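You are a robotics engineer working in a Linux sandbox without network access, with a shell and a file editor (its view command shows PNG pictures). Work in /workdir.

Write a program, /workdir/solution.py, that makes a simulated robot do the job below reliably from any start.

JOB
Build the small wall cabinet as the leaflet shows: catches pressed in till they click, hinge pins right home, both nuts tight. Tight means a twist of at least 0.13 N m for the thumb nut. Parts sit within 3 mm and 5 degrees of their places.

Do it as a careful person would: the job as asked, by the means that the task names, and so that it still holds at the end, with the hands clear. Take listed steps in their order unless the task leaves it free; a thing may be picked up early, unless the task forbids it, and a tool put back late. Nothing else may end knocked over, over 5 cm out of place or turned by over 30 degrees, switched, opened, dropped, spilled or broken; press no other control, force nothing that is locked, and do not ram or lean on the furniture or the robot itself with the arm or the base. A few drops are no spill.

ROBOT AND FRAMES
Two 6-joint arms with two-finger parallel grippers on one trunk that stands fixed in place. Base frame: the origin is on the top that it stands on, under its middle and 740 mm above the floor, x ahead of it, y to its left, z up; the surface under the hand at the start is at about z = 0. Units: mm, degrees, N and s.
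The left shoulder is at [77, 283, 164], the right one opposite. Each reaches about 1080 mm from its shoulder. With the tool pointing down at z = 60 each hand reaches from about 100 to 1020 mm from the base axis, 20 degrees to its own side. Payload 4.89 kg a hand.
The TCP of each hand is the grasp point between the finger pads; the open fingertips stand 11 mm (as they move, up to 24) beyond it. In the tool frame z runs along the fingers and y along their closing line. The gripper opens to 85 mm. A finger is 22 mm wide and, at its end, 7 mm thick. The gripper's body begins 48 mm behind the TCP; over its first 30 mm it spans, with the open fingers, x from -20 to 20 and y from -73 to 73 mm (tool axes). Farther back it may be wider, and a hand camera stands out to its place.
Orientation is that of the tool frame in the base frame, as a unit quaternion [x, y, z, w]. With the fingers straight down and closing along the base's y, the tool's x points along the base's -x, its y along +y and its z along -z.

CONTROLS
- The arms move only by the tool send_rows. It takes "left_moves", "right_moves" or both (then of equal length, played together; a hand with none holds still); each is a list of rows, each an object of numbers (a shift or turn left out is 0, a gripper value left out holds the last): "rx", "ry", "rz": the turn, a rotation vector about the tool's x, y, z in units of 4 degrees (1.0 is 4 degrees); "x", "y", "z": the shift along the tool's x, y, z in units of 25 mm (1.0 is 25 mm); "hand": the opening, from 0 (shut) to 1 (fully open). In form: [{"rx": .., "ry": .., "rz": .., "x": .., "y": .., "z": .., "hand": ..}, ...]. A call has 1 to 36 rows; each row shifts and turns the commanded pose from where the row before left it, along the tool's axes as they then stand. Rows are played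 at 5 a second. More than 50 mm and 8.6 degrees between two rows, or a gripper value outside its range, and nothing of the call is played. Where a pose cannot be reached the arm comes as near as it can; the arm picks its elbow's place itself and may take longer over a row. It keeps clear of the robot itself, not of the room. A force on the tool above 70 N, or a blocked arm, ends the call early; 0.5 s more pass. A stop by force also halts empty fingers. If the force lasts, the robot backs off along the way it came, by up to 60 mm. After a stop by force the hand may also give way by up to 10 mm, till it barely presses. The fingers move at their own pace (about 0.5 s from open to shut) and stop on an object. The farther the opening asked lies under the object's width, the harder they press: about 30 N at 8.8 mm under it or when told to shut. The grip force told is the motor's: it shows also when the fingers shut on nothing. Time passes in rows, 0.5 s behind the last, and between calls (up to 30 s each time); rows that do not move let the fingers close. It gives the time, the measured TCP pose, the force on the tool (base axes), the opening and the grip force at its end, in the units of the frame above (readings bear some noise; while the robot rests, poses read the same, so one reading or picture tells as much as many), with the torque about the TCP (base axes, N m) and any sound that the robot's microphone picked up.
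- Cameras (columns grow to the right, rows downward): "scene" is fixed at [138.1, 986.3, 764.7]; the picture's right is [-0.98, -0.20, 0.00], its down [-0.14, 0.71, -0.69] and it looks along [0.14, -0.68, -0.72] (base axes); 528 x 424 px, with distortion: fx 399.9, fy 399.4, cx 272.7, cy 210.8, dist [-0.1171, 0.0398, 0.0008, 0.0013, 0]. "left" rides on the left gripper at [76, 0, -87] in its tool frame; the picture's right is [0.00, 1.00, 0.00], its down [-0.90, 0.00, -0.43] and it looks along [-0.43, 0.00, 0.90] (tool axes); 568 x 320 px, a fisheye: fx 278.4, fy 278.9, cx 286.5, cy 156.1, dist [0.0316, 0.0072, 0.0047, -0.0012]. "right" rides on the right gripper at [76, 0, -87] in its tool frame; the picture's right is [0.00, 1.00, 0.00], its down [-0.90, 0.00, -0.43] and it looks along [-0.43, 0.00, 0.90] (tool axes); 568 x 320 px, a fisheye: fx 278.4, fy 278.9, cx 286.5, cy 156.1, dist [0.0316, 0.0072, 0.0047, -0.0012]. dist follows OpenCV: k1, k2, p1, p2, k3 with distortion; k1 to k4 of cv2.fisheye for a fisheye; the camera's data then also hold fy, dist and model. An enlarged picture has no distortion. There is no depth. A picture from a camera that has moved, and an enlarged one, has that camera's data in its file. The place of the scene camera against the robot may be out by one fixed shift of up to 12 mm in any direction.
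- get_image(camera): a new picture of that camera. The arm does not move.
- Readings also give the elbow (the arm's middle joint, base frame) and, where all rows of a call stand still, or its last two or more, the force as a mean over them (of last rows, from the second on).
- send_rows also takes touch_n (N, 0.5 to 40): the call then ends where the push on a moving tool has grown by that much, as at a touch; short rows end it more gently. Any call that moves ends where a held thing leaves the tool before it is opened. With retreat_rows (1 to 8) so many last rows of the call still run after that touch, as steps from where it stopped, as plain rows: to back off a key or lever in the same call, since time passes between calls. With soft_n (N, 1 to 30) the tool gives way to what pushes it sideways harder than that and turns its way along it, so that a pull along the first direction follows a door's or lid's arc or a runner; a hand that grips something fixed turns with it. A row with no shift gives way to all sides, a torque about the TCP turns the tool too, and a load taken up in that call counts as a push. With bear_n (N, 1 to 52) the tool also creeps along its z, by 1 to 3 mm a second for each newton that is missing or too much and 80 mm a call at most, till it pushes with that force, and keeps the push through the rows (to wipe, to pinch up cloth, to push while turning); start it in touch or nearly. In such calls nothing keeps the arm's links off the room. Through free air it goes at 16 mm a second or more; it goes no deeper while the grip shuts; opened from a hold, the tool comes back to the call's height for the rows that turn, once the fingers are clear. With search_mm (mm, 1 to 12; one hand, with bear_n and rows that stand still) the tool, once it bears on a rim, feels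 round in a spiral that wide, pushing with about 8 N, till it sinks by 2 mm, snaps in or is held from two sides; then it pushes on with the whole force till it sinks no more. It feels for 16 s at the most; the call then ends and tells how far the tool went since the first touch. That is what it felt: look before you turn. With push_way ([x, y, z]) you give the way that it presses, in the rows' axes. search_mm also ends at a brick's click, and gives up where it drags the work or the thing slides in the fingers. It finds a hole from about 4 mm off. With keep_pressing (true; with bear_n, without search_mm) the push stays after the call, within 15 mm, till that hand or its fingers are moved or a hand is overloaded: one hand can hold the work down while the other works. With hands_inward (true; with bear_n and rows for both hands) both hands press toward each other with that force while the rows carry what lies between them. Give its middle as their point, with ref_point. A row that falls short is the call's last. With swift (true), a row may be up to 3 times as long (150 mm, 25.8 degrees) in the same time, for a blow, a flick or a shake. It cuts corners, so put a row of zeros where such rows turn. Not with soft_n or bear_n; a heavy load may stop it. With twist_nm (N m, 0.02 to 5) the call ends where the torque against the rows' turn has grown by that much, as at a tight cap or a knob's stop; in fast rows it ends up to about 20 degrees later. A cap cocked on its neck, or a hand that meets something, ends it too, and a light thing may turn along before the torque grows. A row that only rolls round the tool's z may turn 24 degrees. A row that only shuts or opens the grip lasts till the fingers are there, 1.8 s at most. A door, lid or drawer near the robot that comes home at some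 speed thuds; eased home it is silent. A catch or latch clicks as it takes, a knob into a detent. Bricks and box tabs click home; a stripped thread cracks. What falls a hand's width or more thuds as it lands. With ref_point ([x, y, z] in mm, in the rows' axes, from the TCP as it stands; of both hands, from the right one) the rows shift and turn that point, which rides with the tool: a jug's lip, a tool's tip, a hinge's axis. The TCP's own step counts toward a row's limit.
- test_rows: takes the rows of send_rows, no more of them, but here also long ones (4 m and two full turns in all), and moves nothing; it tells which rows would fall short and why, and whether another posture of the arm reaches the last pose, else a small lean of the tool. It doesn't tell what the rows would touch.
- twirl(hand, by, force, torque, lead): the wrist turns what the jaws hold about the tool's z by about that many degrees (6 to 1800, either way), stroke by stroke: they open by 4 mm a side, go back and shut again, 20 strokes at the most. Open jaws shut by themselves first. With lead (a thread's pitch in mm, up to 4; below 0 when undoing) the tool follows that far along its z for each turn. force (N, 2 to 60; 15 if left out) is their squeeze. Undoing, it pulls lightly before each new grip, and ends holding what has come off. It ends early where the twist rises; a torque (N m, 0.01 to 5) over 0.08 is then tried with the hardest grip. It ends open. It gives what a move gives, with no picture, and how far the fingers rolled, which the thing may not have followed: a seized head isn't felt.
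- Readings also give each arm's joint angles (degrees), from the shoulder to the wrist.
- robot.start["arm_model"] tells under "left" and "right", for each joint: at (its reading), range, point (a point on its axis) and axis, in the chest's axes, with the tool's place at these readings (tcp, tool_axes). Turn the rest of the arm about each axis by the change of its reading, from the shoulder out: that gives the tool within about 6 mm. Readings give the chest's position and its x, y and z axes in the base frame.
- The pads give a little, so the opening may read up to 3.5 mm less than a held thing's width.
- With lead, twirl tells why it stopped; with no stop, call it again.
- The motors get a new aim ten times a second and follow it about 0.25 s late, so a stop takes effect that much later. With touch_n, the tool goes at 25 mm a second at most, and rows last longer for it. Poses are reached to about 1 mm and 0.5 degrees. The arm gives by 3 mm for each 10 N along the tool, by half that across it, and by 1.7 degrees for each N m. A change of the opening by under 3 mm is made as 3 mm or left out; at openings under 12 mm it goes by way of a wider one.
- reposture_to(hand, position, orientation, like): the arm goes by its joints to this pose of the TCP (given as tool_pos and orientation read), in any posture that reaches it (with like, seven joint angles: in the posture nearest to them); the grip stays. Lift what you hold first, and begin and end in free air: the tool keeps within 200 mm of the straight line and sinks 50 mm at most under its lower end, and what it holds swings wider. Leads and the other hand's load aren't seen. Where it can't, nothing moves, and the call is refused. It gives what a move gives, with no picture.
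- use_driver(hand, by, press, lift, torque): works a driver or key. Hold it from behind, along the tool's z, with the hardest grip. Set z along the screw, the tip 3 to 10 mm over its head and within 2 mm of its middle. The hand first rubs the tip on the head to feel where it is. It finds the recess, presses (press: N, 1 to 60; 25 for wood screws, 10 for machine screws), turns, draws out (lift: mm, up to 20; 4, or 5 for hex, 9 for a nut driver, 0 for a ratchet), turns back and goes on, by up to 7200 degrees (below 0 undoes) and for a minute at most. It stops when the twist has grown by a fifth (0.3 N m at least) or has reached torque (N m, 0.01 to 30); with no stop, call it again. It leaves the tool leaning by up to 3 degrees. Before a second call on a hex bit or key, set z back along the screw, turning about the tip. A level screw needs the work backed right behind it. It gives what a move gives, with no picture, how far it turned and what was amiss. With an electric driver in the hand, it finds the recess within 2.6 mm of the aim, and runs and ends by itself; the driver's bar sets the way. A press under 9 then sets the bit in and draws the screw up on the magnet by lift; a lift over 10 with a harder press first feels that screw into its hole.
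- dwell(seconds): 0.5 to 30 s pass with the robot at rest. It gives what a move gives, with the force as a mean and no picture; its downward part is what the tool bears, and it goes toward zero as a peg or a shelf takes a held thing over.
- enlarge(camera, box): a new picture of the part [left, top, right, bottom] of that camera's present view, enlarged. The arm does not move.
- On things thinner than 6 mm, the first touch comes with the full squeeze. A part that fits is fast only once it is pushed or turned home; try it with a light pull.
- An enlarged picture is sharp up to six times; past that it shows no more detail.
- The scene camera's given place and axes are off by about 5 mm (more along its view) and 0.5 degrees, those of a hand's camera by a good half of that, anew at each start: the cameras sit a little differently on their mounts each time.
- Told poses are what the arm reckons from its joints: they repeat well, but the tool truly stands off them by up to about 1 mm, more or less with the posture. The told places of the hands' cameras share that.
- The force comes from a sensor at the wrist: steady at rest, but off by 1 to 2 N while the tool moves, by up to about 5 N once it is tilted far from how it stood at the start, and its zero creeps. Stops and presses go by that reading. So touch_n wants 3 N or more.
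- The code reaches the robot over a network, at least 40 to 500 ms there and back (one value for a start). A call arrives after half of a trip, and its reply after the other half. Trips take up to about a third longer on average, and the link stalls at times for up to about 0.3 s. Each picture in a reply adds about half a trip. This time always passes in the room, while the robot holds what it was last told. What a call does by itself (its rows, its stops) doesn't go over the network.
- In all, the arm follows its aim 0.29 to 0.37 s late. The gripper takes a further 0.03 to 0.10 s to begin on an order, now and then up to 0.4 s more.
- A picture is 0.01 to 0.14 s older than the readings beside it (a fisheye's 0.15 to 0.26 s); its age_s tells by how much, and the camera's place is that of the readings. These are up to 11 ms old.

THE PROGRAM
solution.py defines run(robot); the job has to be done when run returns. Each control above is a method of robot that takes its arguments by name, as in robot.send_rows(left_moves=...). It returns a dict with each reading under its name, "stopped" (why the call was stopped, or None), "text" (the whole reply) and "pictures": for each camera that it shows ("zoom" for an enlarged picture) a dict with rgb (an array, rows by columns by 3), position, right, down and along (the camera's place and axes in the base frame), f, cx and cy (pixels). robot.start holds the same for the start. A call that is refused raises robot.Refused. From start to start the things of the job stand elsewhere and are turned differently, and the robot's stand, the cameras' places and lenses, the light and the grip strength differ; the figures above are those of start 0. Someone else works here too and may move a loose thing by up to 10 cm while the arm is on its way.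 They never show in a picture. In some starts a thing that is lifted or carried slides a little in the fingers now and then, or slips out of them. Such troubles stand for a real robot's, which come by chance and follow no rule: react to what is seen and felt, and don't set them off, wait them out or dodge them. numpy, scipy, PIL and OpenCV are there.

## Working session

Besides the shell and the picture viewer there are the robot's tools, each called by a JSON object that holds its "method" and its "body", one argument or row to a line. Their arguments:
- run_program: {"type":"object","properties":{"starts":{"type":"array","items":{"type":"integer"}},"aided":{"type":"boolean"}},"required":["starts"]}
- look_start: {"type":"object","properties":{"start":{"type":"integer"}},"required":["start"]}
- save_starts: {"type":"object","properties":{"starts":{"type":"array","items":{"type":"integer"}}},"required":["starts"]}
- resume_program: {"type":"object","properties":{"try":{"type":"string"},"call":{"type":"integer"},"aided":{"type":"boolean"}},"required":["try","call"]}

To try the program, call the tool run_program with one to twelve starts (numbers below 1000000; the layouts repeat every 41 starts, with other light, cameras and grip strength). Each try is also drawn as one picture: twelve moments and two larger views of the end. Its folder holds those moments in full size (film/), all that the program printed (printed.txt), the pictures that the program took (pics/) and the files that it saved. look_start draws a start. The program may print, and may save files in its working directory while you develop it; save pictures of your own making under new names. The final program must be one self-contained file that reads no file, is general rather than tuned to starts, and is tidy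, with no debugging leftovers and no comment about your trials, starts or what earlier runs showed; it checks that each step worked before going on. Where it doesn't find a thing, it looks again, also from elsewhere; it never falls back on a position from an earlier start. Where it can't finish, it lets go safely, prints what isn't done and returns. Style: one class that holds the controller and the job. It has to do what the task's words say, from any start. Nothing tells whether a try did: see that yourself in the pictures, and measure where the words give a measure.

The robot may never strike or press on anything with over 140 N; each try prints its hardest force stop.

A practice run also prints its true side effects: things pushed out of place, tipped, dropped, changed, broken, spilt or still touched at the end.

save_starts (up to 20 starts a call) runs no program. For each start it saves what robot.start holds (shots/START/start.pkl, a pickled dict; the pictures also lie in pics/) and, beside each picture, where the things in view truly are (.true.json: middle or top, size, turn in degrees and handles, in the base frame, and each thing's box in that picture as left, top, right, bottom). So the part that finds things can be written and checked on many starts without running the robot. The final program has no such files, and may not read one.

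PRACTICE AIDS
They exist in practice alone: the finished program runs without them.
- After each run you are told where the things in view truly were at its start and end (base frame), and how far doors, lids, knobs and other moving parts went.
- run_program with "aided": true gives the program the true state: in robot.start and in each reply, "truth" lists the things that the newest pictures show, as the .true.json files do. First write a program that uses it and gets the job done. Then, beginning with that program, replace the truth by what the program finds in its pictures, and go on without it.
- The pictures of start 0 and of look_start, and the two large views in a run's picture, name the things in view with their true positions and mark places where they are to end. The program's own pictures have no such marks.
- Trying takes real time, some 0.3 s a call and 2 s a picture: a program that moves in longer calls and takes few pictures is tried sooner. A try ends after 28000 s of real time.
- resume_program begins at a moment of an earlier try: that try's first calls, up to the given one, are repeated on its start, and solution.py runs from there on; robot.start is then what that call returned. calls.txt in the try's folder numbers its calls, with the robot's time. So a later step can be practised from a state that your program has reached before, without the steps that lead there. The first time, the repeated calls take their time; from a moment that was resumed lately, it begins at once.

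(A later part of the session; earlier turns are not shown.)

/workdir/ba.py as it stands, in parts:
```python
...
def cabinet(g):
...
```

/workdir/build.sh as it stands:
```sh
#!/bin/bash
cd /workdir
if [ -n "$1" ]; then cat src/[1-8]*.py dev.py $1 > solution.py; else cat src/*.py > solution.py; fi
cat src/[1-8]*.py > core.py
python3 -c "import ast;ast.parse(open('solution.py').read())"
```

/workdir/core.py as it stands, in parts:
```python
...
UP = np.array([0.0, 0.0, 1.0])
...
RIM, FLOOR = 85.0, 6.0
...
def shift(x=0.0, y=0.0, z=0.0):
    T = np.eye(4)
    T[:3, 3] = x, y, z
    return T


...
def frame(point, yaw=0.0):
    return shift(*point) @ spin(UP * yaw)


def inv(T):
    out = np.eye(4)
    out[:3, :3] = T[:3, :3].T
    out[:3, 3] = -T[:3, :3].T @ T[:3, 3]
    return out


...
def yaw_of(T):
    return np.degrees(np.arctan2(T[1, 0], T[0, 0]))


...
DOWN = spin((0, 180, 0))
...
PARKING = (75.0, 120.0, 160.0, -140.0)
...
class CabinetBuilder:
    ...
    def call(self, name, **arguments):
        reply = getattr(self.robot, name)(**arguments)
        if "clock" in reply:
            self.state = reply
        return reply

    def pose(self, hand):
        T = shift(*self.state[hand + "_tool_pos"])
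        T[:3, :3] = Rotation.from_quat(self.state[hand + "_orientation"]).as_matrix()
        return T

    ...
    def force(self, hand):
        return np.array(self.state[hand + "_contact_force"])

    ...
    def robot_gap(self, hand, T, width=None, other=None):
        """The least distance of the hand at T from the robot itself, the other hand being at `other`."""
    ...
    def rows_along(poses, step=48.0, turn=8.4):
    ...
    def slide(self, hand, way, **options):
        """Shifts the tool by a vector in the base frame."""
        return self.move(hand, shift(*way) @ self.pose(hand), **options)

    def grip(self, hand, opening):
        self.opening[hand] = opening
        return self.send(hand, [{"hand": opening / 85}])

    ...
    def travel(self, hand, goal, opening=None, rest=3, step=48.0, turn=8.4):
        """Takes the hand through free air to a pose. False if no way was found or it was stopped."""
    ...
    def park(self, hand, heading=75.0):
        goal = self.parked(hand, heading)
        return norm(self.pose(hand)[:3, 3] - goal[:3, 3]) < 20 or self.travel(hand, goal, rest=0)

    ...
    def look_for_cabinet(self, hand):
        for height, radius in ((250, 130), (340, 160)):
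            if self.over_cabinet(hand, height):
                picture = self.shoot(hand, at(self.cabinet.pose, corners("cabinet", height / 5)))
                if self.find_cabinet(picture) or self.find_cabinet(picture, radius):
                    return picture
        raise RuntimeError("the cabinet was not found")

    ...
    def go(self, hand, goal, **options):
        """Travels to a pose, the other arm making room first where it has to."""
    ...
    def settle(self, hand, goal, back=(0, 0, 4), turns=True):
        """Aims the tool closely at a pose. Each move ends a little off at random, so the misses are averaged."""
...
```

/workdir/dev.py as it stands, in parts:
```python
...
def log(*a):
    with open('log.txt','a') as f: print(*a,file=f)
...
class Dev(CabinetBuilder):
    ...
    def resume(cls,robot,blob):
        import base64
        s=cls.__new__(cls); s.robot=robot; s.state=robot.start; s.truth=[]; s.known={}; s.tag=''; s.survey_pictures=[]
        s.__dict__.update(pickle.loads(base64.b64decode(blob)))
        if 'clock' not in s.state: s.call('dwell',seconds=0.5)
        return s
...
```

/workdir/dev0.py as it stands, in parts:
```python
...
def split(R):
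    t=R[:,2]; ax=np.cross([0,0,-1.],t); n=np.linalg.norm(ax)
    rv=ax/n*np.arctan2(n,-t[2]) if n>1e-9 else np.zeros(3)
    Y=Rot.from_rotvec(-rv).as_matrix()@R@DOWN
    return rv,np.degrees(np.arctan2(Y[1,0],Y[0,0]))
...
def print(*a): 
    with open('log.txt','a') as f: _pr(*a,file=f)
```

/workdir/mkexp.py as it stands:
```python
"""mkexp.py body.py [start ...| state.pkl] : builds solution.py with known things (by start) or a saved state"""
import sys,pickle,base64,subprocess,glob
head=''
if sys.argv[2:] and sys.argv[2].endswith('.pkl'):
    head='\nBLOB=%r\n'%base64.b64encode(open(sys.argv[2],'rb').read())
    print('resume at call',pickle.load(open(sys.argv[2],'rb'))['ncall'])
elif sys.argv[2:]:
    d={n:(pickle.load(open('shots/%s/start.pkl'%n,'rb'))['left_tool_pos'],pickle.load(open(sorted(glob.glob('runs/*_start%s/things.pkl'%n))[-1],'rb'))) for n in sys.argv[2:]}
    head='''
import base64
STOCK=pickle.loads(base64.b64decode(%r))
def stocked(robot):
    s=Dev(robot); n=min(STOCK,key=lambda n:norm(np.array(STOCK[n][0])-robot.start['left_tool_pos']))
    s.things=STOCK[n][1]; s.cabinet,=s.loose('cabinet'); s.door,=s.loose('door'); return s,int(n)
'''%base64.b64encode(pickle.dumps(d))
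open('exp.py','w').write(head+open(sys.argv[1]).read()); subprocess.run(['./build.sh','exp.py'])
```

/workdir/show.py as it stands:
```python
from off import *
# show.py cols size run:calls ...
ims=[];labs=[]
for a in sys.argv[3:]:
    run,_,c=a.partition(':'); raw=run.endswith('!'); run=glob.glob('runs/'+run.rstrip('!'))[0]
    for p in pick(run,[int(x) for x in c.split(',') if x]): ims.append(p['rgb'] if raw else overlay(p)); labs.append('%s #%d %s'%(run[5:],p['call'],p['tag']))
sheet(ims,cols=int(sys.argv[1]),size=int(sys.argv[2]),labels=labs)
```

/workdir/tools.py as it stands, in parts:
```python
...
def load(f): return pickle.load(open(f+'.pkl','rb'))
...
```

```bash
cd /workdir && grep -h "twirl" runs/016_start1*/log.txt | cut -c1-420; grep -v -e '^  File' -e '^    ' -e Traceback -e dwell -e '^down' -e '^$' runs/016_start13/log.txt | cut -c1-190 | sed -n '5,200p'
```

```text
  #142 328s twirl r {'hand': 'right', 'by': 900, 'force': 15, 'torque': 0.16, 'lead': 1.0} [502.2, 168.2, 151.9] F [-1.0, -0.2, -0.5] T [0.03, -0.13, 0.0] w 28.8 | fingers rolled: 900.0 / strokes: 7
  #143 390s twirl r {'hand': 'right', 'by': 900, 'force': 15, 'torque': 0.16, 'lead': 1.0} [502.3, 168.3, 149.7] F [-1.1, -0.4, -0.1] T [0.06, -0.15, 0.0] w 28.8 | fingers rolled: 900.0 / strokes: 7
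  #144 426s twirl r {'hand': 'right', 'by': 900, 'force': 15, 'torque': 0.16, 'lead': 1.0} [501.8, 168.7, 149.0] F [-1.4, -0.5, -0.1] T [0.05, -0.19, 0.0] w 29.3 | fingers rolled: 342.0 / strokes: 5 / stopped: the twist at the wrist rose to the torque asked for
  #196 427s twirl l {'hand': 'left', 'by': 900, 'force': 15, 'torque': 0.16, 'lead': 1.0} [515.5, 195.0, 156.9] F [0.2, 0.0, -0.3] T [0.0, 0.04, 0.01] w 0.0 | fingers rolled: 130.0 / strokes: 2 / stopped: the grip shut on nothing
#9 cabinet 0.81 0.99 [430.45 135.79   0.41] -78.09
#12 door examine [(0.82, array([346. , 530.6,  30.4]), np.float64(-166.13), np.float64(0.97)), (0.82, array([346. , 530.6,  30.5]), np.float64(-166.13), np.float64(0.97))]
  #16 26s send_rows l {'touch_n': 7} [321.0, 431.9, 68.8] F [-0.1, -0.7, 1.3] T [0.1, 0.0, 0.01] w 30.4 | 
#17   grip 5.6 [-0.4 -1.1  1.4] [ 0.12  0.05 -0.27]
#18 held door 0.64 0.93 [ 0.18 -0.02  0.03] [-0.08  0.01  0.07] tool tilt [ 0.13 -0.05] door tilt [-0.11 -0.04]
lift #20 36s [320.8, 431.1, 180.6] [0.124, 0.992, 0.0, 0.001] F [0.1, -0.6, -4.0] T [-0.32, 0.13, 0.0] w 5.6 29.4
#21 held door 0.47 0.92 [ 0.48  0.57 -0.9 ] [ 0.96  0.06 -0.25] tool tilt [ 0.08 -0.01] door tilt [-0.35  0.85]
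True
over #24 48s [528.3, 108.2, 164.5] [-0.602, 0.799, 0.003, -0.009] F [0.0, -0.9, -3.8] T [-0.05, -0.39, 0.0] w 5.6 29.4
#25 held door 0.5 0.84 [-0.69 -0.45  0.79] [ 0.39  0.58 -7.22] tool tilt [-1.   -0.38] door tilt [-0.14 -0.49]
#27 held door 0.62 0.91 [ 0.04 -0.02 -0.  ] [-0.07  0.11 -0.65] tool tilt [-0.87 -1.1 ] door tilt [-0.06 -0.01]
hinge miss [ -0.13  -3.51 -21.52] yaw -0.7577690194615343
hover #30 62s [529.1, 104.9, 145.4] [-0.65, 0.76, -0.002, -0.012] F [-1.1, -0.2, -3.5] T [-0.1, -0.56, 0.0] w 5.6 29.6
#43 held door 0.63 0.91 [-0.05  0.06 -0.03] [-0.49 -0.25  0.06] tool tilt [-1.24 -0.81] door tilt [0.74 0.05]
door on cabinet 0.95 [1.39 0.37 0.09] [ 0.12  0.03 -0.34]
== door at call 49, 97 s
-- pin1
#52 pin examine []
RuntimeError: the pin was not where it had been seen
== pin1 at call 53, 105 s
-- pin-1
#58 cabinet 0.75 0.94 [429.25 135.63   1.76] -78.53
#64 mount right 0.94 [-1.36 -1.89  1.59] [ 0.    0.04 -0.09]
#64 cabinet 0.76 0.94 [430.93 134.21   0.44] -78.43
#69 pin examine [(0.9, array([226.9, 329.3,  24. ]), np.float64(-90.34), np.float64(0.55)), (0.89, array([226.8, 336.5,   6. ]), np.float64(-89.39), np.float64(0.74))]
  #73 146s send_rows r {'touch_n': 7} [226.7, 359.1, 42.1] F [-0.5, 0.5, 1.1] T [-0.09, -0.07, 0.01] w 25.7 | 
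#74   grip 11.9 [-0.1 -0.2  3.4] [-0.48  0.17 -1.31]
right [[ 1.   -0.   -0.   29.98]
 [-0.   -1.    0.   -0.  ]
 [-0.    0.   -1.   20.01]]
True
#83 in [-51.98  -0.1    0.15] F [-0.98  0.2  -0.3 ] 11.9
#84 in [-49.3   -0.45  -0.05] F [-0.8   0.06 -0.4 ] 11.9
#85 in [-46.    -0.3   -0.55] F [-0.02 -0.61 -1.8 ] 11.9
#86 in [-43.22  -0.16  -0.25] F [-0.69 -1.39 -2.4 ] 11.9
#87 in [-40.43  -0.53  -0.45] F [-0.33  0.88 -0.2 ] 11.9
#88 in [-37.37  -0.54  -0.35] F [ 0.31 -1.49 -1.8 ] 11.9
#89 in [-34.45  -0.22  -0.45] F [-0.14 -1.2  -2.2 ] 11.9
#90 in [-31.59  -0.19  -0.65] F [-1.4  -1.86 -1.3 ] 11.9
#91 in [-28.65  -0.79  -0.45] F [ 0.33  0.14 -3.5 ] 11.9
#92 in [-25.37  -0.24  -0.75] F [-0.36 -2.27 -1.1 ] 11.9
#93 in [-22.88  -0.55  -0.55] F [-0.65  0.34 -2.9 ] 11.9
#94 in [-19.55  -0.21  -0.55] F [-1.32 -1.46 -3.2 ] 11.9
#95 in [-16.41  -0.34  -0.55] F [-1.3  -0.35 -3.3 ] 11.9
#96 in [-13.43  -0.75  -0.75] F [-1.41  0.59 -2.8 ] 11.9
#97 in [-10.31  -0.46  -0.75] F [-0.95 -2.66 -2.8 ] 11.9
#98 in [-7.78 -0.57 -0.45] F [-1.84  0.48 -3.4 ] 11.9
#99 in [-4.35 -0.26 -0.65] F [-2.16 -1.6  -3.5 ] 11.9
#100 in [-1.33 -0.47 -0.65] F [-1.72 -2.4  -2.7 ] 11.9
#101 in [ 1.08 -0.65 -0.85] F [-2.65 -0.99 -3.2 ] 11.9
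#102 in [ 4.69  0.04 -0.95] F [-2.91 -1.24 -3.1 ] 11.9
#103 in [ 7.24 -0.49 -0.95] F [-2.71 -0.77 -2.6 ] 11.9
#104 in [10.93  0.09 -0.75] F [-2.91 -0.73 -2.4 ] 11.9
== pin-1 at call 109, 208 s
-- spacer0
#116 spacer examine [(0.94, array([176.7,  81.8,  10.2]), np.float64(0.0), np.float64(1.0)), (0.93, array([172.9,  81.8,  19.9]), np.float64(0.0), np.float64(0.38))]
  #120 241s send_rows l {'touch_n': 7} [176.1, 82.2, 29.8] F [-0.2, -1.1, 0.4] T [0.16, -0.02, 0.01] w 29.0 | 
#121   grip 13.2 [-0.2 -1.1  0.7] [0.59 0.37 0.59]
True
  #132 264s send_rows l {'touch_n': 4} [508.7, 199.2, 162.8] F [1.1, 0.0, 1.4] T [0.02, 0.11, 0.01] w 13.2 | stopped in row 3 (left hand): touch; 
short 35.77175377295876
  #133 269s send_rows l {'bear_n': 8, 'search_mm': 3.0} [505.6, 201.1, 157.3] F [-0.3, -0.6, 1.6] T [0.09, -0.08, 0.02] w 13.2 | the left tool went since the first touch: [-2.7, 2.0, -5.7] /
felt [  2.84   2.55 -30.27]
  #134 270s send_rows l {'touch_n': 4} [505.6, 201.1, 157.3] F [-0.5, -0.5, 1.2] T [0.07, -0.08, 0.02] w 13.2 | stopped in row 2 (left hand): touch; 
short 30.27175377295876
== spacer0 at call 138, 275 s
-- spacer1
#141 spacer examine [(0.94, array([ 70.7, 123. ,  10.2]), np.float64(0.0), np.float64(1.0)), (0.93, array([ 71.6, 126.6,  19.9]), np.float64(0.0), np.float64(0.38))]
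  #145 292s send_rows l {'touch_n': 7} [71.3, 122.9, 30.1] F [0.0, -0.1, 0.8] T [0.01, 0.0, 0.01] w 28.1 | 
#146   grip 13.5 [ 0.  -0.1  0.8] [-0.01  0.65  0.19]
True
  #158 316s send_rows l {'touch_n': 4} [529.0, 105.0, 162.5] F [-0.5, -0.4, -0.3] T [0.06, -0.07, 0.02] w 13.2 | stopped in row 3 (left hand): touch; 
short 35.08042821232621
  #159 321s send_rows l {'bear_n': 8, 'search_mm': 3.0} [525.9, 105.1, 157.4] F [0.0, 0.0, 2.0] T [0.0, -0.03, 0.02] w 13.2 | the left tool went since the first touch: [-3.1, 0.3, -5.0] / st
felt [  2.8    0.43 -29.98]
  #160 323s send_rows l {'touch_n': 4} [525.9, 105.1, 157.4] F [0.0, -0.1, 1.8] T [-0.01, -0.03, 0.02] w 13.2 | stopped in row 2 (left hand): touch; 
short 29.980428212326217
== spacer1 at call 164, 328 s
-- bar
#167 bar examine [(0.92, array([ 356.5, -355.2,    3.8]), np.float64(-0.33), np.float64(0.97)), (0.71, array([ 356.7, -355.2,   22. ]), np.float64(0.42), np.float64(0.27))]
  #174 349s send_rows r {'touch_n': 7} [357.5, -355.8, 57.7] F [-0.7, 2.4, 4.1] T [-0.24, -0.04, -0.03] w 28.1 | stopped in row 2 (right hand): touch; 
RuntimeError: the fingers met something over the bar
== bar at call 176, 352 s
-- nut0
#179 nut examine [(0.85, array([129.1,  64. ,   8.6]), np.float64(0.0), np.float64(0.78)), (0.71, array([129.8,  67.3,  18.5]), np.float64(0.0), np.float64(0.39))]
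  #183 368s send_rows l {'touch_n': 7} [129.5, 63.8, 27.4] F [-1.1, 0.5, 0.6] T [-0.08, -0.15, 0.01] w 34.0 | 
#184   grip 19.5 [-0.8  0.3  0.5] [-0.13  0.44  0.15]
True
  #194 388s send_rows l {'touch_n': 4} [509.8, 199.3, 159.8] F [0.4, 0.1, -0.1] T [-0.01, 0.08, 0.03] w 19.5 | stopped in row 3 (left hand): touch; 
short 7.0286930281282025
  #195 406s send_rows l {'bear_n': 8, 'search_mm': 3.0} [511.9, 199.4, 158.2] F [-3.1, 3.3, 9.0] T [0.03, 0.14, 0.0] w 19.1 | the left tool went since the first touch: [2.0, 0.3, -1.3]
felt [-1.83  1.43 -5.43]
  #196 427s twirl l {'hand': 'left', 'by': 900, 'force': 15, 'torque': 0.16, 'lead': 1.0} [515.5, 195.0, 156.9] F [0.2, 0.0, -0.3] T [0.0, 0.04, 0.01] w 0.0 | fingers rolled: 130.0 / strokes
== nut0 at call 201, 434 s
-- nut1
#206 nut examine [(0.84, array([171.6, 335.4,   8.6]), np.float64(0.0), np.float64(0.75)), (0.86, array([172.2, 332. ,  18.5]), np.float64(0.0), np.float64(0.36))]
  #207 451s send_rows r {} [172.5, 335.2, 118.0] F [0.3, 0.0, 0.8] T [-0.02, 0.03, 0.01] w 34.3 | right hand out of reach, approached as far as the arm can: row 1 (row 1: the arm would meet 
  #208 452s send_rows r {} [172.4, 335.2, 118.2] F [0.1, 0.1, 0.7] T [-0.02, 0.0, 0.02] w 34.3 | right hand out of reach, approached as far as the arm can: row 1 (row 1: the arm would meet t
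  #209 454s send_rows r {} [172.5, 335.2, 118.2] F [-0.1, -0.1, 0.7] T [0.0, -0.01, 0.0] w 34.3 | right hand out of reach, approached as far as the arm can: row 1 (row 1: the arm would meet 
  #210 455s send_rows r {'touch_n': 7} [172.5, 335.2, 118.2] F [-0.2, -0.2, 0.5] T [0.01, -0.03, 0.01] w 34.3 | right hand out of reach, approached as far as the arm can: row 1 (row 1: the a
RuntimeError: the fingers met something over the nut
== nut1 at call 212, 458 s
```

```bash
cd /workdir && ls runs/016_start12/p*.pkl runs/016_start13/p*.pkl | xargs -n1 basename | tr '\n' ' '
```

```text
p003.pkl p006.pkl p009.pkl p012.pkl p018.pkl p021.pkl p024.pkl p026.pkl p042.pkl p047.pkl p051.pkl p062.pkl p066.pkl p076.pkl p083.pkl p087.pkl p097.pkl p104.pkl p111.pkl p114.pkl p117.pkl p122.pkl p132.pkl p148.pkl p003.pkl p006.pkl p009.pkl p012.pkl p018.pkl p021.pkl p025.pkl p027.pkl p043.pkl p048.pkl p052.pkl p058.pkl p061.pkl p064.pkl p069.pkl p082.pkl p105.pkl p108.pkl p116.pkl p126.pkl p137.pkl p141.pkl p151.pkl p163.pkl p167.pkl p179.pkl p189.pkl p200.pkl p206.pkl 
```

```bash
cd /workdir && python3 show.py 5 320 016_start12:24,51,62 '016_start12!:76,83,132,148' 016_start13:52,69 '016_start13!:82,105,108,126,137,189,200' 016_start13:167 016_start12:47,111; grep "#20[78]" runs/016_start13/log.txt | cut -c130-400 | head -1
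```

```text
ched as far as the arm can: row 1 (row 1: the arm would meet the other arm; short by 27.0 mm and 0.0 degrees)
```

View /workdir/view/a.png

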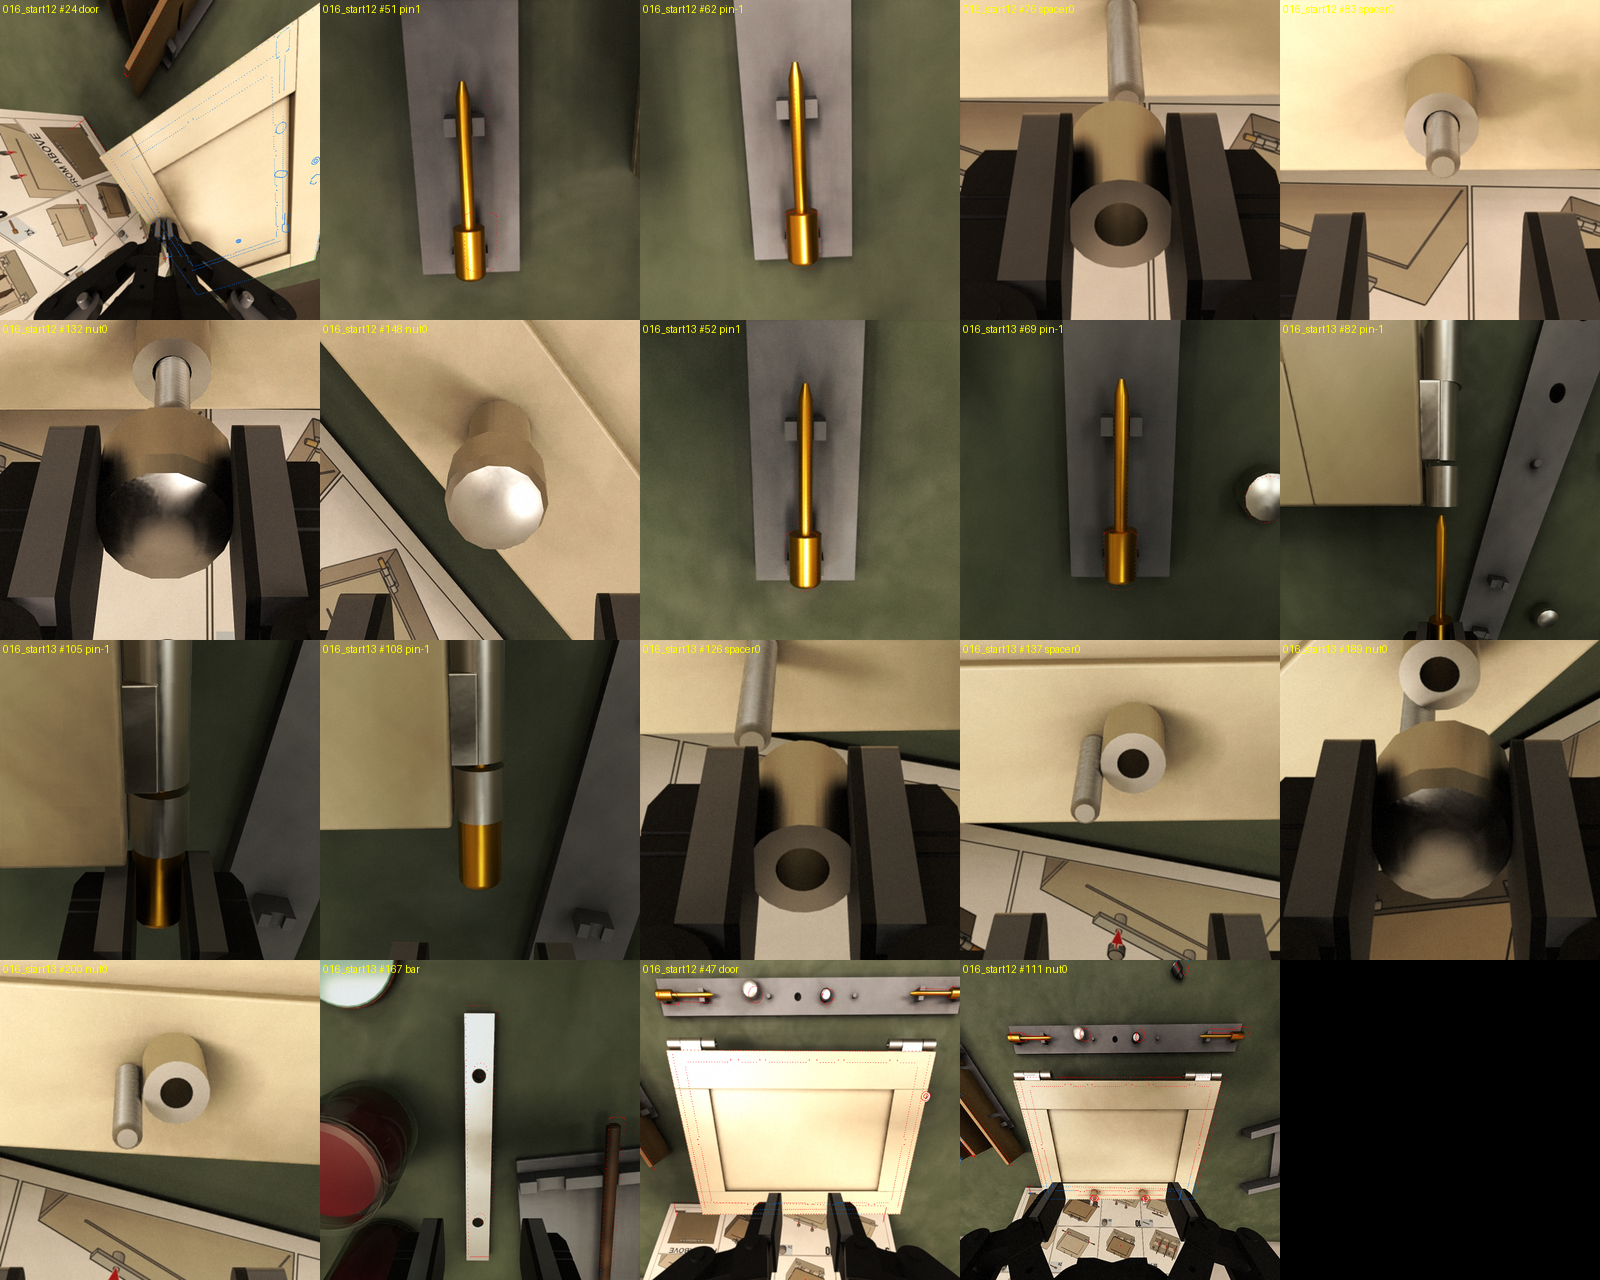

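```bash
cd /workdir
cat > e4.py <<'E'
def run(robot):
    s=Dev.resume(robot,BLOB); h='right'; side=-1
    s.look_for_cabinet(h); out=s.cabinet.pose[:3,0]*side
    pin=[t for t in s.things if t.name=='pin' and t.seat is not None][0]
    G=pin.pose@inv(pin.in_hand)
    log(s.go(h,shift(z=40)@G,opening=24)); s.settle(h,shift(z=20)@G); s.slide(h,-20*UP,touch_n=6,rest=2); s.grip(h,0)
    for p in ((60,60),(90,60),(120,40)):
        P=s.cabinet.pose@frame((*p,RIM+12+24+8),90)@DOWN
        log('gap',s.robot_gap('left',P,0))
        if s.travel('left',shift(z=60)@P,opening=0): break
    s.slide('left',-66*UP,touch_n=5); s.call('send_rows',left_moves=[{}]*6,bear_n=40,keep_pressing=True)
    G=s.pose(h)
    for i in range(14):
        s.slide(h,-out*1.2,rest=3); log('in',s.cabinet.pose[:3,:3].T@(s.pose(h)-G)[:3,3],'F',s.cabinet.pose[:3,:3].T@s.force(h),s.force('left'))
        if abs(s.force(h)@out)>26: break
    for i in range(8):
        s.slide(h,out*1.5,rest=3); log('out',s.cabinet.pose[:3,:3].T@(s.pose(h)-G)[:3,3],'F',s.cabinet.pose[:3,:3].T@s.force(h),s.force('left'))
E
python3 mkexp.py e4.py runs/016_start13/state_pin-1.pkl
```

```text
resume at call 109
```

{"method": "resume_program", "body": {
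  "try": "016_start13",
  "call": 109
}}

```text
start 13: the program crashed; ended at 245 s after 30 calls; force stops 0; side effects: wc pin0 is still touched; picture: runs/017_start13/film.png
truly, at the start (base frame, mm): small cabinet middle [424.0, 134.0, 46.0], turned -78.0 degrees; slotted shelf middle [418.0, -130.0, 42.0], turned 6.0 degrees; slotted shelf middle [422.0, -165.0, 42.0], turned 6.0 degrees; long divider middle [415.0, -95.0, 35.0], turned 6.0 degrees; guard rail middle [426.0, -200.0, 22.0], turned -84.0 degrees; guard rail middle [430.0, -235.0, 22.0], turned -84.0 degrees; guard rail middle [434.0, -269.0, 22.0], turned -84.0 degrees; small cabinet door middle [344.0, 537.0, 51.0], turned -166.0 degrees; hinge pin middle [227.0, 330.0, 24.0], turned 16.0 degrees; spacer middle [176.0, 82.0, 10.0], turned -30.0 degrees; hinge pin middle [228.0, 9.0, 24.0], turned 165.0 degrees; spacer middle [71.0, 123.0, 10.0], turned 151.0 degrees; pull bar middle [356.0, -355.0, 4.0], turned 0.0 degrees; magnet catch middle [107.0, 196.0, 7.0], turned -68.0 degrees; thumb nut middle [172.0, 335.0, 9.0], turned -16.0 degrees; magnet catch middle [169.0, 211.0, 7.0], turned -29.0 degrees
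truly, at the end (base frame, mm): small cabinet middle [429.0, 126.0, 46.0], turned -77.0 degrees; slotted shelf middle [418.0, -130.0, 42.0], turned 6.0 degrees; slotted shelf middle [422.0, -165.0, 42.0], turned 6.0 degrees; long divider middle [415.0, -95.0, 35.0], turned 6.0 degrees; guard rail middle [430.0, -235.0, 22.0], turned -84.0 degrees; guard rail middle [434.0, -269.0, 22.0], turned -84.0 degrees; small cabinet door middle [429.0, 124.0, 106.0], turned -77.0 degrees; hinge pin middle [292.0, 233.0, 85.0], turned -180.0 degrees; spacer middle [176.0, 82.0, 10.0], turned -30.0 degrees; hinge pin middle [228.0, 9.0, 24.0], turned -180.0 degrees; spacer middle [71.0, 123.0, 10.0], turned 151.0 degrees; pull bar middle [356.0, -355.0, 4.0], turned 0.0 degrees; magnet catch middle [107.0, 196.0, 7.0], turned -68.0 degrees; thumb nut middle [172.0, 335.0, 9.0], turned -16.0 degrees; magnet catch middle [169.0, 211.0, 7.0], turned -29.0 degrees; thumb nut middle [129.0, 64.0, 9.0], turned -179.0 degrees
Traceback (most recent call last):
  File "solution.py", line 1203, in run
    s.slide('left',-66*UP,touch_n=5); s.call('send_rows',left_moves=[{}]*6,bear_n=40,keep_pressing=True)
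                                      ~~~~~~^^^^^^^^^^^^^^^^^^^^^^^^^^^^^^^^^^^^^^^^^^^^^^^^^^^^^^^^^^^^
  File "solution.py", line 1161, in call
    log('  #%d %.0fs'%(s.ncall,r['clock']),name,h[0],{a:(np.round(v,2).tolist() if not isinstance(v,str) else v) for a,v in k.items() if 'moves' not in a},r[h+'_tool_pos'],'F',r[h+'_contact_force'],'T',r[h+'_ft_torque'],'w',r[h+'_gripper_width'],'|',b.replace('the commanded pose now lies on the row\'s line, as far along as the tool got','').replace('the force on the tool changed by as much as was asked','touch'))
                                                         ~~~~~~~~^^^^^
numpy._core._exceptions._UFuncOutputCastingError: Cannot cast ufunc 'multiply' output from dtype('float64') to dtype('bool') with casting rule 'same_kind'
```

```bash
cd /workdir && cut -c1-260 $(ls -d runs/* | tail -1)/log.txt
cat > e5.py <<'E'
import re
def probe(s,h,A,B,n=30):
    rows=s.rows_along([s.pose(h),A],2000,170); k=len(rows)
    poses=[shift(*(B-A)[:3,3]*(i+1)/n)@A for i in range(n)]
    rows+=s.rows_along([A]+poses,2000,170)
    t=s.robot.test_rows(**{h+'_moves':rows})['text']
    bad=[l for l in t.split('\n') if 'row' in l]
    return t,poses,k
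def run(robot):
    s=Dev.resume(robot,BLOB); h='right'
    s.slide(h,-60*UP,rest=2)
    for tq in (.2,.26,.33):
        s.call('twirl',hand=h,by=90,force=15,torque=tq,lead=1.0)
    s.slide(h,60*UP); s.look_for_cabinet(h)
    out=[]
    rng=np.random.default_rng(0)
    for head in PARKING:
        s.park('left',head); s.go('right',frame((300,100,260))@DOWN)
        for i in range(14):
            yaw=rng.uniform(-100,140); a=rng.uniform(-120,-10); d=np.array([np.cos(np.radians(a)),np.sin(np.radians(a)),0])
            b=np.array([60,420,rng.uniform(25,130)])
            A=frame(b+d*330,yaw)@DOWN; B=frame(b+d*120,yaw)@DOWN
            t,poses,k=probe(s,'right',A,B); out.append(('right',head,t,k,poses,[s.robot_gap('right',T) for T in poses]))
    s.park('right'); s.go('left',frame((450,300,260))@DOWN)
    for i in range(40):
        yaw=rng.uniform(-180,100); a=rng.uniform(-100,40); d=np.array([np.cos(np.radians(a)),np.sin(np.radians(a)),0])
        b=np.array([60,420,rng.uniform(25,200)])
        A=frame(b+d*380,yaw)@DOWN; B=frame(b+d*170,yaw)@DOWN
        t,poses,k=probe(s,'left',A,B); out.append(('left',0,t,k,poses,[s.robot_gap('left',T) for T in poses]))
    for i in range(20):
        yaw=rng.uniform(-180,100); a=rng.uniform(20,90); d=np.array([np.cos(np.radians(a)),np.sin(np.radians(a)),0])
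        b=np.array([0,0,rng.uniform(25,200)])
        A=frame(b+d*250+(30,0,0),yaw)@DOWN; B=frame(b+d*40,yaw)@DOWN
        t,poses,k=probe(s,'left',A,B); out.append(('left',1,t,k,poses,[s.robot_gap('left',T) for T in poses]))
    pickle.dump(out,open('probe.pkl','wb'))
E
python3 mkexp.py e5.py runs/016_start12/state_nut0.pkl
```

```text
#112 cabinet 0.78 0.95 [435.26 125.78   0.38] -77.38
True
  #118 226s send_rows r {'touch_n': 6} [285.6, 260.8, 106.0] F [0.3, 0.2, 0.3] T [-0.03, 0.05, 0.03] w 24.4 | 
gap -12.826627066336826
  #120 test left hand would fall short: row 20, 21 (row 20: the arm would meet the other arm; short by 7.0 mm and 0.0 degrees; no clear posture reaches the last pose from here; it does with the tool turned by [-13.0, 8.0, 0.0] degrees about the base axes)
  #121 test left hand would fall short: row 21, 22 (row 21: the arm would meet the other arm; short by 8.0 mm and 0.0 degrees; no clear posture reaches the last pose from here; it does with the tool turned by [-13.0, 8.0, 0.0] degrees about the base axes)
  #122 test left hand would fall short: row 21 (row 21: the arm would meet the other arm; short by 7.0 mm and 0.0 degrees; no clear posture reaches the last pose from here; it does with the tool turned by [-13.0, 8.0, 0.0] degrees about the base axes)
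  #123 test left hand would fall short: row 22 (row 22: the arm would meet the other arm; short by 7.0 mm and 0.0 degrees; no clear posture reaches the last pose from here; it does with the tool turned by [-13.0, 8.0, 0.0] degrees about the base axes)
  #124 test left hand would fall short: row 21 (row 21: the arm would meet the other arm; short by 7.0 mm and 0.0 degrees; no clear posture reaches the last pose from here; it does with the tool turned by [-13.0, 8.0, 0.0] degrees about the base axes)
  #125 test left hand would fall short: row 22 (row 22: the arm would meet the other arm; short by 7.0 mm and 0.0 degrees; no clear posture reaches the last pose from here; it does with the tool turned by [-13.0, 8.0, 0.0] degrees about the base axes)
gap -3.5830662682285066
  #126 test left hand would fall short: row 21, 22 (row 21: the arm would meet the other arm; short by 10.0 mm and 0.0 degrees; no clear posture reaches the last pose from here; it does with the tool turned by [-13.0, 8.0, 0.0] degrees about the base axes)
  #127 test left hand would fall short: row 22, 23 (row 22: the arm would meet the other arm; short by 11.0 mm and 0.0 degrees; no clear posture reaches the last pose from here; it does with the tool turned by [-13.0, 8.0, 0.0] degrees about the base axes)
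  #128 test left hand would fall short: row 22 (row 22: the arm would meet the other arm; short by 10.0 mm and 0.0 degrees; no clear posture reaches the last pose from here; it does with the tool turned by [-13.0, 8.0, 0.0] degrees about the base axes)
  #129 test left hand would fall short: row 23 (row 23: the arm would meet the other arm; short by 10.0 mm and 0.0 degrees; no clear posture reaches the last pose from here; it does with the tool turned by [-13.0, 8.0, 0.0] degrees about the base axes)
  #130 test left hand would fall short: row 22 (row 22: the arm would meet the other arm; short by 10.0 mm and 0.0 degrees; no clear posture reaches the last pose from here; it does with the tool turned by [-13.0, 8.0, 0.0] degrees about the base axes)
  #131 test left hand would fall short: row 23 (row 23: the arm would meet the other arm; short by 10.0 mm and 0.0 degrees; no clear posture reaches the last pose from here; it does with the tool turned by [-13.0, 8.0, 0.0] degrees about the base axes)
gap -1.5224901173271803
  #132 test left hand would fall short: row 22, 23 (row 22: the arm would meet the other arm; short by 22.0 mm and 0.0 degrees; no clear posture reaches the last pose from here; it does with the tool turned by [-13.0, 8.0, 0.0] degrees about the base axes)
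  #133 test left hand would fall short: row 23, 24 (row 23: the arm would meet the other arm; short by 23.0 mm and 0.0 degrees; no clear posture reaches the last pose from here; it does with the tool turned by [-13.0, 8.0, 0.0] degrees about the base axes)
  #134 test left hand would fall short: row 23 (row 23: the arm would meet the other arm; short by 24.0 mm and 0.0 degrees; no clear posture reaches the last pose from here; it does with the tool turned by [-13.0, 8.0, 0.0] degrees about the base axes)
  #135 test left hand would fall short: row 24 (row 24: the arm would meet the other arm; short by 24.0 mm and 0.0 degrees; no clear posture reaches the last pose from here; it does with the tool turned by [-13.0, 8.0, 0.0] degrees about the base axes)
  #136 test left hand would fall short: row 23 (row 23: the arm would meet the other arm; short by 24.0 mm and 0.0 degrees; no clear posture reaches the last pose from here; it does with the tool turned by [-13.0, 8.0, 0.0] degrees about the base axes)
  #137 test left hand would fall short: row 24 (row 24: the arm would meet the other arm; short by 24.0 mm and 0.0 degrees; no clear posture reaches the last pose from here; it does with the tool turned by [-13.0, 8.0, 0.0] degrees about the base axes)
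  #138 242s send_rows l {'touch_n': 5} [-318.1, 699.4, 272.3] F [0.9, 0.3, 0.8] T [-0.04, 0.13, 0.01] w 26.1 | 
resume at call 149
```

{"method": "resume_program", "body": {
  "try": "016_start12",
  "call": 149
}}

```text
start 12: the program ran to its end; ended at 545 s after 142 calls; force stops 0; side effects: none; picture: runs/018_start12/film.png
truly, at the start (base frame, mm): small cabinet middle [408.0, 117.0, 46.0], turned -88.0 degrees; slotted shelf middle [345.0, -192.0, 42.0], turned 20.0 degrees; slotted shelf middle [358.0, -225.0, 42.0], turned 20.0 degrees; long divider middle [333.0, -160.0, 35.0], turned 20.0 degrees; guard rail middle [370.0, -258.0, 22.0], turned -70.0 degrees; guard rail middle [382.0, -291.0, 22.0], turned -70.0 degrees; guard rail middle [394.0, -324.0, 22.0], turned -70.0 degrees; small cabinet door middle [447.0, 510.0, 51.0], turned -160.0 degrees; hinge pin middle [231.0, 285.0, 24.0], turned 17.0 degrees; spacer middle [358.0, 303.0, 10.0], turned 82.0 degrees; hinge pin middle [244.0, -36.0, 24.0], turned 167.0 degrees; spacer middle [168.0, 144.0, 10.0], turned 2.0 degrees; pull bar middle [406.0, -356.0, 22.0], turned 20.0 degrees; magnet catch middle [237.0, 143.0, 12.0], turned -88.0 degrees; thumb nut middle [108.0, 239.0, 9.0], turned 78.0 degrees; magnet catch middle [150.0, 202.0, 7.0], turned 47.0 degrees
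truly, at the end (base frame, mm): small cabinet middle [406.0, 117.0, 46.0], turned -89.0 degrees; slotted shelf middle [345.0, -192.0, 42.0], turned 20.0 degrees; slotted shelf middle [358.0, -225.0, 42.0], turned 20.0 degrees; long divider middle [333.0, -160.0, 35.0], turned 20.0 degrees; guard rail middle [370.0, -258.0, 22.0], turned -70.0 degrees; guard rail middle [382.0, -291.0, 22.0], turned -70.0 degrees; guard rail middle [394.0, -324.0, 22.0], turned -70.0 degrees; small cabinet door middle [406.0, 118.0, 106.0], turned -89.0 degrees; hinge pin middle [231.0, 285.0, 24.0], turned 14.0 degrees; spacer middle [504.0, 72.0, 107.0], turned 8.0 degrees; hinge pin middle [244.0, -36.0, 24.0], turned 170.0 degrees; spacer middle [502.0, 169.0, 107.0], turned 2.0 degrees; pull bar middle [406.0, -356.0, 22.0], turned 20.0 degrees; magnet catch middle [237.0, 143.0, 12.0], turned -88.0 degrees; thumb nut middle [502.0, 168.0, 133.0], turned 78.0 degrees; magnet catch middle [150.0, 202.0, 7.0], turned 47.0 degrees
```

```bash
cd /workdir && R=$(ls -d runs/* | tail -1); cut -c1-360 $R/log.txt; python3 -c "
import pickle
o=pickle.load(open('$R/probe.pkl','rb'))
for i in (0,20,60,100): print(o[i][:2],o[i][2][:500])"
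```

```text
  #151 445s twirl r {'hand': 'right', 'by': 90, 'force': 15, 'torque': 0.2, 'lead': 1.0} [502.0, 169.0, 149.0] F [-1.0, -0.2, -0.2] T [0.02, -0.13, 0.01] w 29.3 | fingers rolled: 0.0 / strokes: 2 / stopped: the twist at the wrist rose to the torque asked for
  #152 453s twirl r {'hand': 'right', 'by': 90, 'force': 15, 'torque': 0.26, 'lead': 1.0} [501.9, 168.2, 148.8] F [-1.2, 0.1, -0.4] T [-0.04, -0.15, 0.02] w 29.3 | fingers rolled: 90.0 / strokes: 2
  #153 469s twirl r {'hand': 'right', 'by': 90, 'force': 15, 'torque': 0.33, 'lead': 1.0} [502.2, 168.0, 148.6] F [-0.9, -0.2, 0.2] T [0.02, -0.11, 0.0] w 28.8 | fingers rolled: 90.0 / strokes: 2
#157 cabinet 0.76 0.94 [413.09 116.69  -0.77] -88.88
('right', 75.0) right hand would fall short: row 1, 29, 30, 31 (row 1: the arm would meet the robot's body; short by 7.0 mm and 1.0 degrees; no clear posture reaches the last pose from here)
('right', 120.0) right hand would fall short: row 1, 2, 3, 4, 5, 6, 7, 8, 9, 10, 11, 12, 13, 14, 15, 16, 17, 18, 19, 20, 21, 22, 23, 24, 25, 26, 27, 28, 29, 30, 31 (row 1: the arm would meet the robot's body; short by 27.0 mm and 0.0 degrees; no clear posture reaches the last pose from here)
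('left', 0) left hand would fall short: row 23, 24, 25, 26, 27, 28, 29, 30, 31 (row 23: the arm would meet the robot's body; short by 5.0 mm and 0.0 degrees; no clear posture reaches the last pose from here; it does with the tool turned by [14.0, 4.0, 0.0] degrees about the base axes)
('left', 1) left hand would fall short: row 1, 2, 3, 4, 5, 6, 7, 8, 9, 10, 24, 25, 26, 27, 28, 29, 30, 31 (row 1: the arm would meet the robot's body; short by 35.0 mm and 6.0 degrees; no clear posture reaches the last pose from here)
```

```bash
cd /workdir && cat > t2.py <<'E'
from off import *
import re
o=pickle.load(open('runs/018_start12/probe.pkl','rb'))
for h,head,t,k,poses,gaps in o:
    m=re.search(r'short: row ([\d, ]+) \(row \d+: ([^;]*)',t)
    bad=set(int(x)-k-1 for x in m.group(1).split(',')) if m else set()
    st=[i in bad for i in range(30)]
    tr=[i for i in range(1,30) if st[i]!=st[i-1]]
    print(h[0],head,int(poses[0][2,3]),int(yaw_of(poses[0]@DOWN)),[(np.round(poses[i][:2,3]).astype(int).tolist(),int(max((gaps[i]+gaps[i-1])/2,-99))) for i in tr] or ('all bad' if st[0] else 'all ok',int(max(-99,max(gaps) if st[0] else min(gaps)))),m.group(2)[19:30] if m else '')
E
python3 t2.py | awk '{printf "%s | ", $0; if (NR%2==0) print ""}'
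```

```text
r 75.0 29 52 [([59, 286], 33)] the robot's | r 75.0 120 -96 [([284, 288], 25)] the other a | 
r 75.0 82 45 [([255, 258], 23)] the other a | r 75.0 25 124 [([279, 293], 28)] the other a | 
r 75.0 101 105 ('all bad', 77) the robot's | r 75.0 81 -57 [([334, 292], 19)] the other a | 
r 75.0 27 -28 [([100, 285], 14)] the robot's | r 75.0 92 -70 [([259, 212], 31)] the other a | 
r 75.0 129 47 [([88, 289], 28)] the other a | r 75.0 93 135 [([235, 247], 40)] the other a | 
r 75.0 39 65 [([90, 289], 23)] the other a | r 75.0 57 73 [([145, 258], 31)] the other a | 
r 75.0 123 16 [([314, 317], 19)] the other a | r 75.0 58 -14 [([171, 249], 23)] the other a | 
r 120.0 66 42 [([76, 294], 17)] the other a | r 120.0 90 113 [([50, 300], 27)] the other a | 
r 120.0 107 -79 [([246, 320], 29)] the other a | r 120.0 31 -42 [([247, 338], 14)] the other a | 
r 120.0 72 -19 ('all bad', 63) the robot's | r 120.0 30 91 ('all bad', 78) the robot's | 
r 120.0 34 -2 ('all bad', 64) the robot's | r 120.0 95 39 [([66, 293], 18)] the other a | 
r 120.0 63 -52 [([289, 353], 17)] the other a | r 120.0 122 -74 [([162, 294], 20)] the other a | 
r 120.0 77 5 [([250, 369], 20)] the other a | r 120.0 129 2 [([147, 309], 28)] the other a | 
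r 120.0 104 127 [([105, 301], 37)] the other a | r 120.0 107 19 [([127, 296], 18)] the other a | 
r 160.0 99 0 [([158, 340], 0)] the other a | r 160.0 101 123 ('all bad', 71) the robot's | 
r 160.0 26 122 [([190, 389], 32)] the robot's | r 160.0 125 107 [([184, 393], 17)] the other a | 
r 160.0 118 -64 [([191, 390], 9)] the other a | r 160.0 49 97 [([109, 303], 31)] the other a | 
r 160.0 52 92 [([187, 378], 15)] the other a | r 160.0 122 29 [([101, 300], 7)] the other a | 
r 160.0 89 -90 [([158, 339], 10)] the other a | r 160.0 26 -93 [([172, 323], 29)] the robot's | 
r 160.0 122 81 ('all ok', 26)  | r 160.0 32 -84 [([185, 355], 26)] the robot's | 
r 160.0 126 -17 [([96, 305], 14)] the other a | r 160.0 50 34 [([56, 279], 32)] the robot's | 
r -140.0 38 113 ('all bad', 81) the robot's | r -140.0 83 -30 [([144, 298], -1)] the other a | 
r -140.0 55 94 [([127, 312], 31)] the other a | r -140.0 90 0 [([182, 349], -1)] the other a | 
r -140.0 83 130 [([83, 295], 32)] the other a | r -140.0 40 42 [([180, 360], 16)] the robot's | 
r -140.0 29 -2 [([219, 362], 12)] the other a | r -140.0 112 97 ('all ok', 30)  | 
r -140.0 33 -97 [([89, 261], -99)] the other a | r -140.0 98 56 [([60, 300], 26)] the other a | 
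r -140.0 115 126 [([23, 291], 26), ([27, 305], 13)] the robot's | r -140.0 70 -85 [([93, 261], 2)] the other a | 
r -140.0 106 17 [([198, 389], 5)] the other a | r -140.0 115 -25 [([59, 293], 12)] the other a | 
l 0 85 66 [([228, 329], 21)] the robot's | l 0 56 98 [([183, 239], 51)] the robot's | 
l 0 141 66 [([246, 465], -13)] the robot's | l 0 155 88 [([226, 514], -4)] the robot's | 
l 0 49 60 [([154, 215], 50)] the robot's | l 0 54 7 [([279, 420], 23)] the robot's | 
l 0 123 -69 [([230, 508], -4)] the robot's | l 0 117 -18 [([121, 224], 15)] the robot's | 
l 0 196 -33 ('all ok', 35)  | l 0 160 -20 [([9, 100], 10), ([33, 252], 23)] the robot's | 
l 0 80 93 [([249, 361], 31)] the robot's | l 0 59 -127 [([271, 398], 47)] the robot's | 
l 0 193 -18 [([224, 374], 16)] the robot's | l 0 155 -159 [([213, 331], -99)] (1 is at th | 
l 0 36 -130 [([228, 248], 49)] the robot's | l 0 94 23 [([74, 68], 0), ([68, 222], 29)] the robot's | 
l 0 184 64 [([201, 325], 27)] the robot's | l 0 47 34 [([259, 527], 33)] the robot's | 
l 0 177 -159 [([60, 243], 29)] the robot's | l 0 53 -2 [([255, 305], 26)] the robot's | 
l 0 149 8 [([164, 268], 19)] the robot's | l 0 163 -51 [([221, 331], 30)] the robot's | 
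l 0 59 -154 [([260, 351], -99)] the robot's | l 0 198 46 ('all ok', 30)  | 
l 0 165 -128 ('all bad', 186) (1 is at th | l 0 130 -45 [([245, 466], -12)] the robot's | 
l 0 36 3 [([272, 532], 50)] the robot's | l 0 81 53 [([191, 281], 25)] the robot's | 
l 0 109 98 [([242, 450], -27)] the robot's | l 0 40 -61 [([275, 510], 47)] the robot's | 
l 0 164 18 [([227, 451], -42)] the robot's | l 0 64 -89 [([261, 461], 31)] the robot's | 
l 0 119 -78 [([208, 289], 28)] the robot's | l 0 25 -148 [([241, 251], 47)] the robot's | 
l 0 49 28 [([273, 495], 31)] the robot's | l 0 196 17 [([231, 466], -26)] the robot's | 
l 0 196 56 ('all ok', 26)  | l 0 156 92 [([220, 329], 26)] the robot's | 
l 0 176 75 [([208, 323], 29)] the robot's | l 0 159 16 [([148, 275], 22)] the robot's | 
l 1 93 -20 [([43, 21], -16)] the robot's | l 1 99 -159 [([34, 43], 19)] the robot's | 
l 1 46 -61 [([129, 188], 43), ([41, 66], -3)] the robot's | l 1 169 81 ('all ok', -6)  | 
l 1 32 71 [([108, 157], 63), ([50, 78], -8)] the robot's | l 1 169 19 [([38, 59], -19)] the robot's | 
l 1 199 -30 [([17, 59], 1)] the robot's | l 1 93 -81 [([55, 32], 0)] the robot's | 
l 1 127 30 [([58, 63], -7)] the robot's | l 1 74 -144 [([89, 190], 64), ([23, 58], 11)] the robot's | 
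l 1 123 -126 [([48, 171], 88), ([11, 53], 7)] the robot's | l 1 40 -44 ('all bad', 67) the robot's | 
l 1 55 14 [([60, 51], -24)] the robot's | l 1 82 8 [([40, 38], -33)] the robot's | 
l 1 114 84 [([40, 26], -4)] the robot's | l 1 179 -173 ('all ok', 22)  | 
l 1 63 40 [([57, 82], -10)] the robot's | l 1 149 -23 ('all ok', -19)  | 
l 1 131 20 [([29, 55], -28)] the robot's | l 1 125 -159 [([32, 24], 13)] the robot's | 
```

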